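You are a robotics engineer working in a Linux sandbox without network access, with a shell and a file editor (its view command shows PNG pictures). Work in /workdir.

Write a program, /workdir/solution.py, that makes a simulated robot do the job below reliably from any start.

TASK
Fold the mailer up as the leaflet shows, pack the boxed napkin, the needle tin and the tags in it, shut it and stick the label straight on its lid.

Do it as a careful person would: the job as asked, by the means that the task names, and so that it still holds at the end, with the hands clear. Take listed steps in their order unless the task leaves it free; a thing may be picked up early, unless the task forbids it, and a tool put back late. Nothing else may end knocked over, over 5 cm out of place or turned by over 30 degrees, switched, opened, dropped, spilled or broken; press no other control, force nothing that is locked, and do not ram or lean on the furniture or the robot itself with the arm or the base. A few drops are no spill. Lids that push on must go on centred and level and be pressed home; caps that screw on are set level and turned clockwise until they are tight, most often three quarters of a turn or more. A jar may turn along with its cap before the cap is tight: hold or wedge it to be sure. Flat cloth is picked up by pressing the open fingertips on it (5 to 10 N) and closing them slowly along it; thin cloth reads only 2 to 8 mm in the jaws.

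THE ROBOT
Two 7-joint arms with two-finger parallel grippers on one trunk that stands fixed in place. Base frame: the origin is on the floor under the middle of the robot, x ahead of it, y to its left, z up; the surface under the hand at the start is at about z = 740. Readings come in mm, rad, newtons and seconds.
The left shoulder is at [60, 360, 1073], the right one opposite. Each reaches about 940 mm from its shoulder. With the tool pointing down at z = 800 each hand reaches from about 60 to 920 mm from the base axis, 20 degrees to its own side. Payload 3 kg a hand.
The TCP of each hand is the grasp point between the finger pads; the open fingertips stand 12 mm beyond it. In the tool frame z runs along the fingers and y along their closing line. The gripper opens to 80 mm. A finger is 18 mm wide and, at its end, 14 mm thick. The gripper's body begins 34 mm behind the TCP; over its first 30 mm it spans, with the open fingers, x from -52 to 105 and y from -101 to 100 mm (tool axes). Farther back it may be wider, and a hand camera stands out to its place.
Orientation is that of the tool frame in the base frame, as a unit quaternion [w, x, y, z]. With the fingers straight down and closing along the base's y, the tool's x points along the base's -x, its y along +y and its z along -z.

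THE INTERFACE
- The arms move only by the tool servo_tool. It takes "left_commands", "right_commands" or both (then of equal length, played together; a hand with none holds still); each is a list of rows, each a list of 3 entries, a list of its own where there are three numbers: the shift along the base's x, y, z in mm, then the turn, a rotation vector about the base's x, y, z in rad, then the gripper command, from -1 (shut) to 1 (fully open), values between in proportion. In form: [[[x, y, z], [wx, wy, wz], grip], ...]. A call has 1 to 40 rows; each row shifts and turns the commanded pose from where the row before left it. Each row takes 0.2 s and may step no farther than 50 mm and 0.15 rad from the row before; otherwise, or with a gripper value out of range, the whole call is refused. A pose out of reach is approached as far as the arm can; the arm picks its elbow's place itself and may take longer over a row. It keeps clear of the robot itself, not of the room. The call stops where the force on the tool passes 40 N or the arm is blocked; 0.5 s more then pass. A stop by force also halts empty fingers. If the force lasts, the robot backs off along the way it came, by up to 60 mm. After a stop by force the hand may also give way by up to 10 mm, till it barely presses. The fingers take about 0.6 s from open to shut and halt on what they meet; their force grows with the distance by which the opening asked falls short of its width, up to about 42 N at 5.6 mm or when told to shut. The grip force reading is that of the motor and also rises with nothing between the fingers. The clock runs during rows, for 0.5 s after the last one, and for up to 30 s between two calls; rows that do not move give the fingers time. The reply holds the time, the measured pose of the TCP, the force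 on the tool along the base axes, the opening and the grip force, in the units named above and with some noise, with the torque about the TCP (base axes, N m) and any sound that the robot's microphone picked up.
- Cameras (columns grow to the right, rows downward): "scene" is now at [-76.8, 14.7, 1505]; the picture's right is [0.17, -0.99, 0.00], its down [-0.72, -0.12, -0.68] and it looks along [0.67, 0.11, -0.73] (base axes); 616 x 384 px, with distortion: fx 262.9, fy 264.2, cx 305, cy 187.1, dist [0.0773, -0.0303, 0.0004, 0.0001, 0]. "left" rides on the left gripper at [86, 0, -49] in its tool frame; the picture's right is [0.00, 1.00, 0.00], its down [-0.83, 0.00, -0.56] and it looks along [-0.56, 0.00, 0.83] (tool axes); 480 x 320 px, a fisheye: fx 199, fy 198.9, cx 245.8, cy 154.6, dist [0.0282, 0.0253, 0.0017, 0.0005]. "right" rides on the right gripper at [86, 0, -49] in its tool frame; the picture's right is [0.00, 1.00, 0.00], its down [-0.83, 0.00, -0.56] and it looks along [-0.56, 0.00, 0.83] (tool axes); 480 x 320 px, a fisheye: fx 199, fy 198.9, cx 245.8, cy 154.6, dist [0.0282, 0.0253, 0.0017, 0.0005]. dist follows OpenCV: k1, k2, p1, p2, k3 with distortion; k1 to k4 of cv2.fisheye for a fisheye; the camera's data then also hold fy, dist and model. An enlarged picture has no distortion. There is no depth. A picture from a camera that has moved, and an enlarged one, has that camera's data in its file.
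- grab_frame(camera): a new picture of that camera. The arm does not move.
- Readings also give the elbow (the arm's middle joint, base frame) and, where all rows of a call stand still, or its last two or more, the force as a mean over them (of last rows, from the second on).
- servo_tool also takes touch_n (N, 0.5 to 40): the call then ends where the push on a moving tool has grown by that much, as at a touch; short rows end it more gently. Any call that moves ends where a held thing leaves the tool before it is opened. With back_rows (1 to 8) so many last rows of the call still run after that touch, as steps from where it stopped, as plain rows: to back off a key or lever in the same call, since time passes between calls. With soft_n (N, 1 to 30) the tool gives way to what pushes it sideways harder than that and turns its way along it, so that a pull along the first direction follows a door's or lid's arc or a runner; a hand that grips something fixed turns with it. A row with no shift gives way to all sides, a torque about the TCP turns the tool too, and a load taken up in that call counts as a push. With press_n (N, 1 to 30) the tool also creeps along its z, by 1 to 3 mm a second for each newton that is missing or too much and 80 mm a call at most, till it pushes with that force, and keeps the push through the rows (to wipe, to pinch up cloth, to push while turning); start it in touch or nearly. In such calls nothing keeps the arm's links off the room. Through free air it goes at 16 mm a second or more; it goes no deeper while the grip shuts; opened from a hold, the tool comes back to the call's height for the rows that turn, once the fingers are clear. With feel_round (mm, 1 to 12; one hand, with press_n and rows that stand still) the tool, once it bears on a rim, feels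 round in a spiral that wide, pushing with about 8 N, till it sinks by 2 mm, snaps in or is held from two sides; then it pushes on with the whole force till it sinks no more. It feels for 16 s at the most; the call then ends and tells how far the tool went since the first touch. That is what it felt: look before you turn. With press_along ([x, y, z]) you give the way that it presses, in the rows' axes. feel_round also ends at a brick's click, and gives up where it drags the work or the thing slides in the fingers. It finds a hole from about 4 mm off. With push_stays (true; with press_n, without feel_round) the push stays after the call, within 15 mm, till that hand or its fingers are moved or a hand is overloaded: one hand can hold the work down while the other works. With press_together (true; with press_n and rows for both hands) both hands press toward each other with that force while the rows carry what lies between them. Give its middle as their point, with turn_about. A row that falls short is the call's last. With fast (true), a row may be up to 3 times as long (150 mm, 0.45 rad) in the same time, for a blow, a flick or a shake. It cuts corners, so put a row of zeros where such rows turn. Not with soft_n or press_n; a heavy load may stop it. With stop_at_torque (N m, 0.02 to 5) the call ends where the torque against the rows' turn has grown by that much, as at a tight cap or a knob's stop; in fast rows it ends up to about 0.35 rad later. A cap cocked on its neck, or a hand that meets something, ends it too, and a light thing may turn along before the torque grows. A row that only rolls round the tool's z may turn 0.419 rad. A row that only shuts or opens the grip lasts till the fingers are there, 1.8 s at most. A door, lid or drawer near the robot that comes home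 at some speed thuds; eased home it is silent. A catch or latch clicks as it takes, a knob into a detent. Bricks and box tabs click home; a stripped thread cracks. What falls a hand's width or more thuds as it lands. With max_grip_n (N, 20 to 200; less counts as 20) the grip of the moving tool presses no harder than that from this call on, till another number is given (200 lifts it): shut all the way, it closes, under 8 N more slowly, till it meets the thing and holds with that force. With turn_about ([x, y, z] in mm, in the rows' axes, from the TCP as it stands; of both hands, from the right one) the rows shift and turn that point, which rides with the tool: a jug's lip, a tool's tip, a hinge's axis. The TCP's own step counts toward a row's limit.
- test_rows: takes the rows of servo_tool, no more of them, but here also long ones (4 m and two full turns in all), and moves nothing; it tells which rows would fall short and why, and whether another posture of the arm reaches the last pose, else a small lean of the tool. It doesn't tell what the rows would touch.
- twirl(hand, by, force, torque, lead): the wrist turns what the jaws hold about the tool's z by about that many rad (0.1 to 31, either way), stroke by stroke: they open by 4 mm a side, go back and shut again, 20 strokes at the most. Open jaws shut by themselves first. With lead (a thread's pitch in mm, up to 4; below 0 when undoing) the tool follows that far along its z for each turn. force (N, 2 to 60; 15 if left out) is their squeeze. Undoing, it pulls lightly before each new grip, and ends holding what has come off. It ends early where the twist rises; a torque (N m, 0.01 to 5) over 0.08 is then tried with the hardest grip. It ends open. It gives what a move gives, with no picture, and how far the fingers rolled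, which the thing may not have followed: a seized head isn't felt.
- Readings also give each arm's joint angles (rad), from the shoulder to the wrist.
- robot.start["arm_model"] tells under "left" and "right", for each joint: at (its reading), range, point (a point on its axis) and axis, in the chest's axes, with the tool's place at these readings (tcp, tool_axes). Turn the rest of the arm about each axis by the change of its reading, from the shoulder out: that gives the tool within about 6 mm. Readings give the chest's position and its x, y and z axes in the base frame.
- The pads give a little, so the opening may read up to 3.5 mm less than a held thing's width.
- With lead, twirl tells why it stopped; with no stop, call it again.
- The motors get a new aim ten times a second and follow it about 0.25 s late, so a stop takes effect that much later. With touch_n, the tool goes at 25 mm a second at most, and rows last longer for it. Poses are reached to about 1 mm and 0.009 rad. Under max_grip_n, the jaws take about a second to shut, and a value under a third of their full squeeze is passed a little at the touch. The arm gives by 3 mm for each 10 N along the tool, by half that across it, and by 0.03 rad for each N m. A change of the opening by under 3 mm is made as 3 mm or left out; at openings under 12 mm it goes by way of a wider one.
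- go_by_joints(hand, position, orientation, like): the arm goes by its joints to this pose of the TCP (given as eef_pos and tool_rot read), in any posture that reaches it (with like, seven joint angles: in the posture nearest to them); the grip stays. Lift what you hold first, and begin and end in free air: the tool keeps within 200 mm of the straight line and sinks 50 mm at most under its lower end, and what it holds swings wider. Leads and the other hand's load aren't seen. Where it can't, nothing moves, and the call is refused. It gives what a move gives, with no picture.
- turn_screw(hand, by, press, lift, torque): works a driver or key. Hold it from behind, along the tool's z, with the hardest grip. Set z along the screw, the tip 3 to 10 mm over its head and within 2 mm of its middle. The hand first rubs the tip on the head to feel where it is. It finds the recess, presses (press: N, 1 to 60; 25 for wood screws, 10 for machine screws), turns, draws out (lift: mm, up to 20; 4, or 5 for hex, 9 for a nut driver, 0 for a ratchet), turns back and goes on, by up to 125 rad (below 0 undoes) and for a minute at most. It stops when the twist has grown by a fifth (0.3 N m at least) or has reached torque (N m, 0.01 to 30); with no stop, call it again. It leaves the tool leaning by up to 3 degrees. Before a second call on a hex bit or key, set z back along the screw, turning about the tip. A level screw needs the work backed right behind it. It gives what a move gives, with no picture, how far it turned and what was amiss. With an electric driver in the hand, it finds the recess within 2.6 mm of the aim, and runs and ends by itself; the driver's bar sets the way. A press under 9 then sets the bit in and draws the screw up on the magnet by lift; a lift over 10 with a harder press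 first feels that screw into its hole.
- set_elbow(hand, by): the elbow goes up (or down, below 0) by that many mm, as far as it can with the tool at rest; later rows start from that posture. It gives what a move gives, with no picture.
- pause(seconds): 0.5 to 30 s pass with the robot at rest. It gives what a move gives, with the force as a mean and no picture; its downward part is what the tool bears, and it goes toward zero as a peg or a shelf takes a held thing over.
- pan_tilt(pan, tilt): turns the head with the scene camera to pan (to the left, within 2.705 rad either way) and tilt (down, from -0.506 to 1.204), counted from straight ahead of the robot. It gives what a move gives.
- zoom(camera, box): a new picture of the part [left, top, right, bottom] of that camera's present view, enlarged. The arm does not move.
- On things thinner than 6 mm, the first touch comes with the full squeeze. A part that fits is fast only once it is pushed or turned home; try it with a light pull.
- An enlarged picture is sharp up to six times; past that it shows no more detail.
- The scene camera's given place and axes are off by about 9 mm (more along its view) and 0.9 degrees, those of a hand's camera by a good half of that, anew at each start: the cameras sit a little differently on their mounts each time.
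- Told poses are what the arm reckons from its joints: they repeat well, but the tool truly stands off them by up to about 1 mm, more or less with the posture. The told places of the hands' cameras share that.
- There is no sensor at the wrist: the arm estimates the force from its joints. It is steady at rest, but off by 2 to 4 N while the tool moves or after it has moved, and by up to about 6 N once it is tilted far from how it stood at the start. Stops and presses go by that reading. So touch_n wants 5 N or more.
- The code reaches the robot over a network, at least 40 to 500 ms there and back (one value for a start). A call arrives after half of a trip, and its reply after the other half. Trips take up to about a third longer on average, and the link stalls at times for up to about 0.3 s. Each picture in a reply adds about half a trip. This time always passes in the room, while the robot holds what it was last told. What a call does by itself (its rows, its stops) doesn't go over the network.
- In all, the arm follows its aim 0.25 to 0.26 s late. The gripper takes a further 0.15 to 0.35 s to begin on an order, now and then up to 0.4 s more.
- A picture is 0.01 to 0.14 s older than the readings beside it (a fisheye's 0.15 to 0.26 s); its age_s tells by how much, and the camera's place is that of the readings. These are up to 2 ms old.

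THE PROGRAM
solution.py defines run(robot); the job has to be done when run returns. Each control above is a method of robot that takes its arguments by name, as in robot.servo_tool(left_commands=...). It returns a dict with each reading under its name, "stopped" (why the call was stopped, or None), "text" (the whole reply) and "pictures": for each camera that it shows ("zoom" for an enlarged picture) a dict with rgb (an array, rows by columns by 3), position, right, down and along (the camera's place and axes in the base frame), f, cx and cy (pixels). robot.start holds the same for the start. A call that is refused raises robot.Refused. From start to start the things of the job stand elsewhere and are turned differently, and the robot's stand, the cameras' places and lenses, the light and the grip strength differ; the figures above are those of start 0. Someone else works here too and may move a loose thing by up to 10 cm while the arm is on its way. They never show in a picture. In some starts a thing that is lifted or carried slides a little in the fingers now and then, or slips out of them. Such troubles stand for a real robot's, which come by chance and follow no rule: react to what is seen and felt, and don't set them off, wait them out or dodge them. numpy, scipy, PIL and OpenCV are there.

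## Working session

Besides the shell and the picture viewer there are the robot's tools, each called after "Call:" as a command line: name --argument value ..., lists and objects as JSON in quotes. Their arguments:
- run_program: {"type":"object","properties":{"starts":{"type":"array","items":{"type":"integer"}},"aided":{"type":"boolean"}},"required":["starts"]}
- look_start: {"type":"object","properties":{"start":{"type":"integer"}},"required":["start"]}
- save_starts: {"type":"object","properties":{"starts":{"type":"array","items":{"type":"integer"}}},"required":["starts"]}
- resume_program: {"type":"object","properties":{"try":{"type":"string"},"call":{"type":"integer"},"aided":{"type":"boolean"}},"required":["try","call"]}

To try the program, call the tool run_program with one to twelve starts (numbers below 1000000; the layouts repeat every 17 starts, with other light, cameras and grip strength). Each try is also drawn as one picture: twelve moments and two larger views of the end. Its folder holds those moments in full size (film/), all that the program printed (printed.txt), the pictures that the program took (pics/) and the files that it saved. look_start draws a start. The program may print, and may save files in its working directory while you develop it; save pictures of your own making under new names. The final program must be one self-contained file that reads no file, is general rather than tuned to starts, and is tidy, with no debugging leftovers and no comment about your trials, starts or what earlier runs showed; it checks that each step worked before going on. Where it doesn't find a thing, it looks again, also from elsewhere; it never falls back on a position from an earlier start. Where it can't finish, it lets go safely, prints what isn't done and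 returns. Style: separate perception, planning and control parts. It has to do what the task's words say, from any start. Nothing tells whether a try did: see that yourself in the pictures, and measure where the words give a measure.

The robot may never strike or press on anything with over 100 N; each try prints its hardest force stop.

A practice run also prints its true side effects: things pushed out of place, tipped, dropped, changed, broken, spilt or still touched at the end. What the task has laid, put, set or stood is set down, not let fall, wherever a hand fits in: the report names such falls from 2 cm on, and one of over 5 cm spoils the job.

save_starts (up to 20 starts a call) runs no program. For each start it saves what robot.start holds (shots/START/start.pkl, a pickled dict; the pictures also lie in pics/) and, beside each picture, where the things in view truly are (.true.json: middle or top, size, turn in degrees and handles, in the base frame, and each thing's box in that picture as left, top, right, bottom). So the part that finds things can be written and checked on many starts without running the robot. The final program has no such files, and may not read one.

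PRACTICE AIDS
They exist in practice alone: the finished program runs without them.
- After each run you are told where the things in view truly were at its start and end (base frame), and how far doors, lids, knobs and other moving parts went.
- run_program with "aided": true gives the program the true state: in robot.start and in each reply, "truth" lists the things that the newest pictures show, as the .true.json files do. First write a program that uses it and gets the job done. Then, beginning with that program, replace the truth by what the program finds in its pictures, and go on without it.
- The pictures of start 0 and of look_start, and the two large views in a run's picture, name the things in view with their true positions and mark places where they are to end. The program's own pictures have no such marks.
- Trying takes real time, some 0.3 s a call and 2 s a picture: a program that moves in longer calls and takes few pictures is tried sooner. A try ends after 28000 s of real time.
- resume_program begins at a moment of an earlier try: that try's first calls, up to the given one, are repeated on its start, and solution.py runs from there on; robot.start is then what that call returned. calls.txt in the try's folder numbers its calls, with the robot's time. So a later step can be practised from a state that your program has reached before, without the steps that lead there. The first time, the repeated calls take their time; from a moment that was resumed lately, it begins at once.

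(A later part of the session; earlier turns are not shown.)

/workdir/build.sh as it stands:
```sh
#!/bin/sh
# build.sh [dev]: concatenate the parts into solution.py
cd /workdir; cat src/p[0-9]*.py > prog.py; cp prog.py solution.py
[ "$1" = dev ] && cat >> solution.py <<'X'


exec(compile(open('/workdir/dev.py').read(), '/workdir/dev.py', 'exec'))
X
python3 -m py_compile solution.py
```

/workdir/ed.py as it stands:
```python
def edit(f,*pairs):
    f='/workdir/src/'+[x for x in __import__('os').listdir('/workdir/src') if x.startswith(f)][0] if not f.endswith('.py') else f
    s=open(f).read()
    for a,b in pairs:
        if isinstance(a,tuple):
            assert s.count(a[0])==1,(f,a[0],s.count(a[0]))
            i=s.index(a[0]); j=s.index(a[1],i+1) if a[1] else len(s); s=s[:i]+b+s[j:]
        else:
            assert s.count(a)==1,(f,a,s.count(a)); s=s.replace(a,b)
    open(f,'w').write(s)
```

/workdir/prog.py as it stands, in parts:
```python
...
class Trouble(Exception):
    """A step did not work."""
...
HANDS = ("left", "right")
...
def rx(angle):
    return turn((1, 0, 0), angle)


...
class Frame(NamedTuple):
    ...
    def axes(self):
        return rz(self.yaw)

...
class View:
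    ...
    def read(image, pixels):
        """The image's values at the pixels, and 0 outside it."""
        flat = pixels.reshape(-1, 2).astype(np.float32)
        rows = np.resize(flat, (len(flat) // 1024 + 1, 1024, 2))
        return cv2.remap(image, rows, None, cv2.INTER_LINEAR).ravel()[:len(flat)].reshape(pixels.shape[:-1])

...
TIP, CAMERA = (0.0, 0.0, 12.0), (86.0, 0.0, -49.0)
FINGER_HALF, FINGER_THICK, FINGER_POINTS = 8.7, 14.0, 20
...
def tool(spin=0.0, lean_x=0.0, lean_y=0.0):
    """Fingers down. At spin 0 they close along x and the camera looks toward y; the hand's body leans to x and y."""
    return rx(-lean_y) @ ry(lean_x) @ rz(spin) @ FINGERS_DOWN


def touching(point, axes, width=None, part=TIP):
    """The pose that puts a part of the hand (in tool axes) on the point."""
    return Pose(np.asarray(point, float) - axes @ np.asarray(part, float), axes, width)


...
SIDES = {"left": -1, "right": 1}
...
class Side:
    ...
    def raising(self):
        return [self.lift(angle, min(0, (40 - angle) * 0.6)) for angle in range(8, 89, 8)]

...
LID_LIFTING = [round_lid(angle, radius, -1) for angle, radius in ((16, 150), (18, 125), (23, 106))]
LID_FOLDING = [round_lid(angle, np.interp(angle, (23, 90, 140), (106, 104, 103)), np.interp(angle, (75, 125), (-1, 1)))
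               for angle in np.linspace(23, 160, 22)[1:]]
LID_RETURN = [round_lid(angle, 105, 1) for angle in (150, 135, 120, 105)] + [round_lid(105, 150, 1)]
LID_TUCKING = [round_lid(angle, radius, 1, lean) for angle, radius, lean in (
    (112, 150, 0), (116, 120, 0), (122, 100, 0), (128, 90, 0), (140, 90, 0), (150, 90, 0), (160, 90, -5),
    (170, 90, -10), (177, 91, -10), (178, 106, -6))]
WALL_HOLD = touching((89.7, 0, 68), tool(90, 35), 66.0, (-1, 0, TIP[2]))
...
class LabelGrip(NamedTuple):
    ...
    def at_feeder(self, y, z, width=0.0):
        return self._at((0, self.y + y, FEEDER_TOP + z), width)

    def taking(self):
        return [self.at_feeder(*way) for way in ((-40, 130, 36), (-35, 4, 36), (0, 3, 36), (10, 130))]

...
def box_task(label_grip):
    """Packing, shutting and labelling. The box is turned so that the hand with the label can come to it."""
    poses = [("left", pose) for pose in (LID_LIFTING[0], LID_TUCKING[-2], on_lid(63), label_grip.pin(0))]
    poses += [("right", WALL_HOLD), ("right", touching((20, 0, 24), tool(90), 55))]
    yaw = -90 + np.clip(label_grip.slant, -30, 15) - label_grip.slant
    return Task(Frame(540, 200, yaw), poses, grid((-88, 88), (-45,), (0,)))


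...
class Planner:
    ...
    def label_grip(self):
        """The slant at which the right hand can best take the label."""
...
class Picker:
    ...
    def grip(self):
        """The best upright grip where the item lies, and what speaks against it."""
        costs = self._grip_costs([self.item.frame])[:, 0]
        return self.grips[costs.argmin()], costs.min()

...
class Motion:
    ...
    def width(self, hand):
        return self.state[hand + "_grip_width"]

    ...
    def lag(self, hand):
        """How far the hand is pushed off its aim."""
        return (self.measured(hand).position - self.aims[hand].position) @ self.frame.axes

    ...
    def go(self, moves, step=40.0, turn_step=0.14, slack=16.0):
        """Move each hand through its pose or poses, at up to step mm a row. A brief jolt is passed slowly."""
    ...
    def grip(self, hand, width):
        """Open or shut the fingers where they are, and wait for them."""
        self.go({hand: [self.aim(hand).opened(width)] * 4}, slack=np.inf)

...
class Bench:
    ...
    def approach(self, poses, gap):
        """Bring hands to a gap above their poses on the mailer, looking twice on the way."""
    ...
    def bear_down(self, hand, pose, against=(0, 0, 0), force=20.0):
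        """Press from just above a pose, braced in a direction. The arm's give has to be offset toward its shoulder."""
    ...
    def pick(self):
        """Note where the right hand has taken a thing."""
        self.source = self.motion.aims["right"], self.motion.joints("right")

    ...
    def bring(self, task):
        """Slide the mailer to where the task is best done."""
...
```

```bash
cd /workdir && grep -n "^def tool" -A14 src/p3_planning.py && python3 - <<'E'
from ed import edit
edit('p6',
('''slack=16.0):
        """Move each hand through its pose or poses, at up to step mm a row. A brief jolt is passed slowly."""''',
'''slack=16.0, pinching=None):
        """Move each hand through its pose or poses, at up to step mm a row. A brief jolt is passed slowly.

        The move ends if the pinching hand loses its card.
        """'''),
('''        gripping = [hand for hand in HANDS if self.aims[hand].width == 0 and self.width(hand) > 1.5]
''',''),
('''            if "left the tool" in reply["stopped"] and any(self.width(hand) < 0.8 for hand in gripping):
                raise Trouble("the fingers lost their hold")''','''            if pinching and self.width(pinching) < 0.8:
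                raise Trouble("the fingers lost the card")'''))
edit('p7',
('Z_HALF)}, step=4, turn_step=0.05)','Z_HALF)}, step=4, turn_step=0.05, pinching="left")'),
('turn_step=0.05, slack=20)','turn_step=0.05, slack=20, pinching="left")'),
('''                  step=step, turn_step=0.06)''','''                  step=step, turn_step=0.06, pinching=hands[0] if len(hands) == 1 else None)'''),
('step=5, turn_step=0.07, slack=9)','step=5, turn_step=0.07, slack=9, pinching=hand)'),
('side.raising()[4:]}, step=5, turn_step=0.07)','side.raising()[4:]}, step=5, turn_step=0.07, pinching=hand)'))
edit('p4',
('''def on_lid(z):''','''def beside_wing(hand, lid, gap):
    """The edge of the shut fingertips at a gap from the outer face of an upright wing."""
    side = SIDES[hand]
    point = (side * (78.5 + gap), 51.5, 66.5) + rx(90 + lid) @ (0, 60, 42)
    return touching(point, tool(side * 90, side * 22), 0.0, (-FINGER_HALF, 0, TIP[2]))


def on_lid(z):'''),
('''    yaw = -90 + np.clip(label_grip''','''    poses += [(hand, beside_wing(hand, -88, 0)) for hand in HANDS]
    yaw = -90 + np.clip(label_grip'''))
edit('p8',
(('        self.bench, self.motion, self.grip = bench, bench.motion, None','        motion.go({"left": LID_TUCKING}'),'''        self.bench, self.motion, self.grip = bench, bench.motion, None
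        self.wing_push = 4.0

    def _tip_wings(self):
        """Both hands at once tip the wings a little inward, or one may land on its wall."""
        lid = self.bench.folds["lid"]
        self.bench.approach({hand: beside_wing(hand, lid, 22) for hand in HANDS}, 0)
        self.motion.go({hand: [beside_wing(hand, lid, gap) for gap in (*[-self.wing_push] * 5, 12)] for hand in HANDS},
                       step=2.5)

    def lid(self):
        """Fold the lid over once, to tire its crease, and then steer the tuck flap in behind the front wall."""
        bench, motion = self.bench, self.motion
        bench.bring(box_task(bench.planner.label_grip()))
        if bench.folds["lid"] < 30:
            self._tip_wings()
        bench.approach({"left": LID_LIFTING[0], "right": WALL_HOLD}, 10)
        bench.bear_down("right", WALL_HOLD)
        motion.go({"left": LID_LIFTING}, step=4)
        motion.go({"left": LID_FOLDING}, step=9)
        held_up = motion.lag("left")[2] > 4.5
        motion.go({"left": LID_RETURN}, step=12)
        if held_up:
            self.wing_push += 4
            raise Trouble("the lid does not go down")
'''),
('''        motion.go({"right": grip.at_feeder(4, 25)}, step=3)
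        bench.pick()
''','''        bench.pick()
        self.grip = grip
        motion.go({"right": grip.at_feeder(4, 25)}, step=3)
'''),
('''        motion.go({"right": grip.taking()[3]}, step=15)
        self.grip = grip
''','''        motion.go({"right": grip.taking()[3]}, step=15)
'''))
E
./build.sh dev; python3 - <<'E'
exec(open('/workdir/prog.py').read())
np.set_printoptions(precision=1,suppress=True)
for h in HANDS:
  for L in (-88,0):
    p=beside_wing(h,L,0); print(h,L,p.position,'tip',p.position+p.axes@TIP,'cam',p.position+p.axes@CAMERA,'wrist',p.position+p.axes@(0,0,-150))
E
echo '{"stop":"lid"}' > cfg.json
```

```text
13:def tool(spin=0.0, lean_x=0.0, lean_y=0.0):
14-    """Fingers down. At spin 0 they close along x and the camera looks toward y; the hand's body leans to x and y."""
15-    return rx(-lean_y) @ ry(lean_x) @ rz(spin) @ FINGERS_DOWN
16-
17-
18-def touching(point, axes, width=None, part=TIP):
19-    """The pose that puts a part of the hand (in tool axes) on the point."""
20-    return Pose(np.asarray(point, float) - axes @ np.asarray(part, float), axes, width)
21-
22-
23-def standing(point, axes, width=0.0):
24-    """The pose that puts the lowest edge or corner of the fingertips on the point."""
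25-    low = -np.sign(axes[2, :2]) * (np.abs(axes[2, :2]) > 0.03) * (FINGER_HALF, width / 2 + FINGER_THICK)
26-    return touching(point, axes, width, (*low, TIP[2]))
27-
left -88 [-91.1 110.  118.4] tip [-86.6 110.  107.3] cam [-189.2  110.   131.7] wrist [-147.3  110.   257.5]
left 0 [-91.1   9.5 134.4] tip [-86.6   9.5 123.2] cam [-189.2    9.5  147.6] wrist [-147.3    9.5  273.4]
right -88 [ 91.1 110.  118.4] tip [ 86.6 110.  107.3] cam [189.2 110.  131.7] wrist [147.3 110.  257.5]
right 0 [ 91.1   9.5 134.4] tip [ 86.6   9.5 123.2] cam [189.2   9.5 147.6] wrist [147.3   9.5 273.4]
```

```bash
cd /workdir && cat cfg.json && ls && wc -l src/*.py
```

```text
{"stop":"lid"}
C.sh
L.sh
S.sh
__pycache__
build.sh
c.py
c2.py
cfg.json
dev.py
ed.py
exp1.py
fitk.py
gap.py
geo.py
items.py
layouts.py
lib.py
model.py
old_solution.py
ops.py
pics
place1.py
prog.py
runs
sheet.py
shots
show.sh
solution.py
src
start0
state
view
x1.py
z.sh
   255 src/p1_geometry.py
   327 src/p2_perception.py
   136 src/p3_planning.py
   456 src/p4_moves.py
   178 src/p5_planner.py
   159 src/p6_control.py
   582 src/p7_job.py
   252 src/p8_rest.py
    79 src/p9_run.py
  2424 total
```

```bash
cd /workdir && cat src/p8_rest.py src/p9_run.py
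```

```text
class Packing:
    """Stacks the items in the open box."""

    def __init__(self, bench):
        self.bench, self.motion = bench, bench.motion
        self.grip, self.pose, self.carried = None, None, set()

    def place_box(self):
        self.bench.find_label()
        self.bench.bring(box_task(self.bench.planner.label_grip()))

    def _descend(self, name, pose, settled):
        """Bring the right hand down to a pose at an item, unless that has moved since it was seen."""
        bench, motion = self.bench, self.motion
        bench.hover({"right": pose}, bench.things[name].frame)
        if settled or bench.still_there(name):
            motion.go({"right": pose.raised(28)}, step=25)
            if settled or bench.still_there(name, refine=False):
                motion.go({"right": [pose.raised(24), pose]}, step=8)
                return True
        return False

    def _shift(self, name, shift):
        bench, motion = self.bench, self.motion
        if shift.gripped:
            item = resting(bench.things[name]._replace(frame=shift.goal), bench.things["board"])
            sink = bench.things[name].bottom - item.bottom
            motion.grip("right", 0)
            motion.go({"right": [pose.opened(0).raised(4 + max(-sink, 0)) for pose in (shift.start, shift.end)]},
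                      step=12)
            motion.go({"right": shift.end.opened(0).raised(1 - sink)}, step=3)
            motion.grip("right", motion.width("right") + 14)
        else:
            motion.go({"right": shift.end}, step=6)
            motion.go({"right": shift.end.shifted(*6 * unit(shift.start.position - shift.end.position))})
        bench.things[name] = bench.things[name]._replace(frame=shift.goal)

    def _holding(self):
        return abs(self.motion.width("right") - self.grip.span) < 6

    def _check_hold(self, name):
        if not self._holding():
            raise Trouble(f"the {name} is not in the fingers")

    def _take(self, name):
        """Grip an item, after moving it to a better spot if need be. Three like sightings outweigh the close looks."""
        bench, places = self.bench, []
        for _ in range(8):
            if not bench.search(name):
                raise Trouble(f"the {name} cannot be found")
            places.append(bench.things[name].frame)
            settled = len(places) > 2 and all(place.offset(places[-1], 30) < 8 for place in places[-3:])
            picker = Picker(bench.planner, name, bench.mailer)
            grip, cost = picker.grip()
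            shift = picker.shift() if cost > 0.8 else None
            if shift and shift.cost < cost:
                if self._descend(name, shift.start, settled):
                    self._shift(name, shift)
            elif self._descend(name, grip.around(), settled):
                self.motion.grip("right", 0)
                self.grip, self.pose = grip, grip.in_box(list(ITEMS).index(name), picker.turned(grip))
                self._check_hold(name)
                bench.pick()
                self.carried.add(name)
                return
        raise Trouble(f"the {name} cannot be got at")

    def _centred(self, name):
        """The pose that sets a long item down in the middle of the box, by how it shows in the fingers."""
        bottom = self.motion.where("right")[2] - self.grip.DEPTH
        expected = Block(self.bench.mailer, *ITEMS[name], bottom, bottom + ITEM_HEIGHT)
        block, score = find_block(self.bench.eyes.views("right"), name, expected, span=25, turns=15)
        if score < FOUND or block.frame.offset(expected.frame, 60) < 6:
            return self.pose
        return block.frame.local(expected.frame.place(self.pose))

    def _set_in(self, name):
        bench, motion, long = self.bench, self.motion, self.grip.item.length > 80
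        motion.rise(["right"], TRAVEL_HEIGHT)
        self._check_hold(name)
        bench.approach({"right": self.pose}, 80 - lowest(self.pose))
        self._check_hold(name)
        pose = self._centred(name) if long else self.pose
        motion.go({"right": [pose.raised(54), pose.raised(10)]}, step=10)
        motion.go({"right": pose}, step=3)
        self._check_hold(name)
        motion.grip("right", self.grip.span + (4.5 if long else 8))
        bench.source = None
        if long:
            motion.grip("right", self.grip.span - 12)

    def _in_box(self, name):
        """Does the item show at its place on the stack?"""
        bench = self.bench
        bench.hover({"right": touching((0, 0, TRAVEL_HEIGHT), self.pose.axes)})
        bottom = Mailer.CARD + list(ITEMS).index(name) * ITEM_HEIGHT
        expected = Block(bench.mailer, *ITEMS[name], bottom, bottom + ITEM_HEIGHT)
        return find_block(bench.eyes.views("right"), name, expected, span=18, turns=25)[1] > FOUND

    def _stow(self, name):
        """An item that was let go or lost on the way is packed if it shows in the box, or nowhere outside it."""
        bench = self.bench
        if bench.source and not self._holding():
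            bench.source = None
        if bench.source or name not in self.carried or not self._in_box(name) and bench.search(name):
            if not bench.source:
                self._take(name)
            try:
                self._set_in(name)
            finally:
                below = Frame(*self.motion.measured("right").position[:2], 0.0)
                bench.things[name] = bench.things[name]._replace(frame=below)
            if not self._in_box(name):
                raise Trouble(f"the {name} does not show in the box")
        del bench.things[name]

    def napkin(self):
        self._stow("boxed napkin")

    def needle_tin(self):
        self._stow("needle tin")

    def tags(self):
        self._stow("tags")


class Finishing:
    """Shuts the box and labels it."""

    def __init__(self, bench):
        self.bench, self.motion, self.grip = bench, bench.motion, None
        self.wing_push = 4.0

    def _tip_wings(self):
        """Both hands at once tip the wings a little inward, or one may land on its wall."""
        lid = self.bench.folds["lid"]
        self.bench.approach({hand: beside_wing(hand, lid, 22) for hand in HANDS}, 0)
        self.motion.go({hand: [beside_wing(hand, lid, gap) for gap in (*[-self.wing_push] * 5, 12)] for hand in HANDS},
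                       step=2.5)

    def lid(self):
        """Fold the lid over once, to tire its crease, and then steer the tuck flap in behind the front wall."""
        bench, motion = self.bench, self.motion
        bench.bring(box_task(bench.planner.label_grip()))
        if bench.folds["lid"] < 30:
            self._tip_wings()
        bench.approach({"left": LID_LIFTING[0], "right": WALL_HOLD}, 10)
        bench.bear_down("right", WALL_HOLD)
        motion.go({"left": LID_LIFTING}, step=4)
        motion.go({"left": LID_FOLDING}, step=9)
        held_up = motion.lag("left")[2] > 4.5
        motion.go({"left": LID_RETURN}, step=12)
        if held_up:
            self.wing_push += 4
            raise Trouble("the lid does not go down")
        motion.go({"left": LID_TUCKING}, step=3)
        motion.go({"left": [on_lid(112), on_lid(72)]}, step=3)
        motion.go({"left": on_lid(63)}, step=1)
        motion.pause(3)
        motion.go({"left": on_lid(83)}, step=2)
        motion.rise(["left"], 110, step=10)
        bench.folds.update({"lid": 90, "left wing": 90, "right wing": 90})
        bench.hover({"left": touching((-190, 0, TRAVEL_HEIGHT), tool(-90))})
        if bench.likeliest(bench.eyes.views("left"), stages("lid", 90, 65, 40, 10, -88)):
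            raise Trouble("the lid has not stayed shut")
        bench.folds["tuck"] = 90
        bench.fixed.update(("lid", "tuck", "left wing", "right wing"))
        bench.see("left")

    def _swing(self, poses):
        """Take the right hand to the first pose, in a posture from which it can reach them all."""
        posture, _ = self.bench.planner.posture("right", [self.motion.frame.place(pose) for pose in poses])
        if posture is None:
            raise Trouble("the arm cannot hold the label that way")
        self.motion.swing("right", poses[0], posture)

    def _take_label(self):
        bench, motion = self.bench, self.motion
        bench.find_label()
        grip, label = bench.planner.label_grip(), bench.things["label"].frame
        bench.hover({"right": touching((0, 0, TRAVEL_HEIGHT), tool(-90 - label.yaw), 36)}, label)
        if not bench.still_there("label"):
            raise Trouble("the label has moved")
        motion.rise(["right"], 220)
        self._swing(grip.taking())
        motion.go({"right": grip.taking()[:2]}, step=20)
        motion.go({"right": grip.taking()[2]}, step=5)
        motion.go({"right": [grip.at_feeder(0, 6, width) for width in (30, 24, 18, 12, 6, 0, 0, 0, 0)]})
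        bench.pick()
        self.grip = grip
        motion.go({"right": grip.at_feeder(4, 25)}, step=3)
        motion.go({"right": [grip.at_feeder(10, 50), grip.at_feeder(10, 70)]}, step=5)
        motion.go({"right": grip.taking()[3]}, step=15)

    def _line_up(self):
        """Hold the label over its place, and see with the left hand how it sits in the fingers."""
        bench, motion = self.bench, self.motion
        motion.frame = bench.mailer
        motion.rise(["right"], 160)
        self._swing(self.grip.laying())
        motion.go({"right": self.grip.held(20)}, step=15)
        motion.swing("left", self.grip.watch())
        for _ in range(3):
            offset = bench.see(*HANDS)
            motion.go({"right": self.grip.held(20), "left": self.grip.watch()}, step=10)
            if offset < 8:
                break
        middle, axes = self.grip.held_plane(20)
        view = bench.eyes.views("left")[0].onto(bench.mailer.to_base(middle), bench.mailer.axes @ axes)
        label, score = find_block([view], "label", Block(BASE, LABEL_WIDTH, LABEL_LENGTH, 0, 0), span=15, turns=25)
        if score < FOUND:
            bench.source = None
            raise Trouble("the label is not in the fingers")
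        if abs(label.frame.yaw) > 1.5 or np.hypot(*label.frame[:2]) > 4:
            self.grip = self.grip.slipped(label.frame)

    def lay_label(self):
        bench, motion = self.bench, self.motion
        if not bench.source:
            self._take_label()
        self._line_up()
        grip = self.grip
        waiting = grip.pin(20).drawn_back(90)
        motion.swing("left", waiting)
        motion.go({"right": [grip.held(20), *grip.landing()]}, step=3)
        motion.go({"left": grip.pin(8)}, step=15)
        motion.go({"left": grip.pin(-4)}, step=1.5)
        motion.go({"right": [grip.loosed(width) for width in (6, 12, 12, 12)]})
        bench.source = None
        motion.go({"right": grip.loosed(12, 33)}, step=2)
        motion.go({"left": [grip.pin(10), waiting]}, step=10)
        motion.go({"right": grip.loosed(12, 55).raised(90)}, step=10)

    def _see_label(self):
        """Where the label lies on the lid."""
        expected = Block(self.bench.mailer.moved(*LABEL_PLACE[:2]), LABEL_WIDTH, LABEL_LENGTH, LID_TOP - 2, LID_TOP - 2)
        label, score = find_block(self.bench.eyes.views("left"), "label", expected, span=30, turns=30)
        if score < FOUND:
            raise Trouble("the label does not show on the lid")
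        return label.frame

    def press_label(self):
        bench, motion = self.bench, self.motion
        bench.approach({"left": touching(LABEL_PLACE + (0, 28, 0), tool(), 0.0)}, 35)
        motion.frame = self._see_label()
        motion.go({"left": dabs()[0]}, step=10)
        motion.go({"left": dabs()}, step=2)
        motion.rise(["left"], 130)
        if abs(self._see_label().yaw - bench.mailer.yaw) > 5:
            print("The label is not straight.")


class Step(NamedTuple):
    """A step of the job, and for each part of the card that it folds the stages from folded to not folded."""

    name: str
    action: object
    parts: list = []


def steps(bench):
    folding, packing, finishing = Folding(bench), Packing(bench), Finishing(bench)

    def flaps(*panels):
        return [stages(panel, CREASES[panel].rest, 40, 0) for panel in panels]

    def ears(hand):
        return [stages(f"{hand} {end} ear", 92, 35, -25) for end in ("front", "back")]

    def side(hand):
        return [stages(hand + " outer", 89.5, 50, 0)]

    return [
        Step("find the things", bench.survey),
        Step("crease the left inner wall", folding.left_inner_wall, flaps("left inner")),
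        Step("crease the right inner wall", folding.right_inner_wall, flaps("right inner")),
        Step("fold the lid's wings", folding.wings, flaps("right wing", "left wing")),
        Step("fold the tuck flap", folding.tuck_flap, flaps("tuck")),
        Step("raise the front and back walls", folding.front_and_back, flaps("front") + [Z_STAGES]),
        Step("fold the right ears in", folding.right_ears, ears("right")),
        Step("fold the left ears in", folding.left_ears, ears("left")),
        Step("lock the left wall", folding.left_side, side("left")),
        Step("lock the right wall", folding.right_side, side("right")),
        Step("set the box ready", packing.place_box),
        Step("pack the boxed napkin", packing.napkin),
        Step("pack the needle tin", packing.needle_tin),
        Step("pack the tags", packing.tags),
        Step("shut the lid", finishing.lid, [stages("lid", 90, 65, 40, 10, -30, -88)]),
        Step("lay the label on the lid", finishing.lay_label),
        Step("press the label on", finishing.press_label)]


def perform(bench, step, attempts=4):
    """Do a step and check it. After a mishap, get clear, look again and repeat it. Tells whether it is done."""
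    for attempt in range(attempts):
        try:
            if attempt:
                bench.withdraw()
            if attempt and step.parts:
                bench.reassess(*step.parts)
            step.action()
            if step.parts:
                bench.confirm(*(part[:1] + part[2:] for part in step.parts))
            return True
        except Trouble as trouble:
            print(f"Trying to {step.name}: {trouble}.")
    return False


def leave(bench):
    """End with empty hands, clear of everything."""
    for _ in range(3):
        try:
            bench.withdraw()
            if bench.source:
                bench.put_back()
            bench.hover({}, BASE)
            return
        except Trouble as trouble:
            print(f"Trying to get the hands clear: {trouble}.")


def run(robot):
    bench = Bench(robot)
    remaining = steps(bench)
    while remaining and perform(bench, remaining[0]):
        remaining.pop(0)
    leave(bench)
    print("Not done: " + "; ".join(step.name for step in remaining) + "." if remaining else "The job is done.")
```

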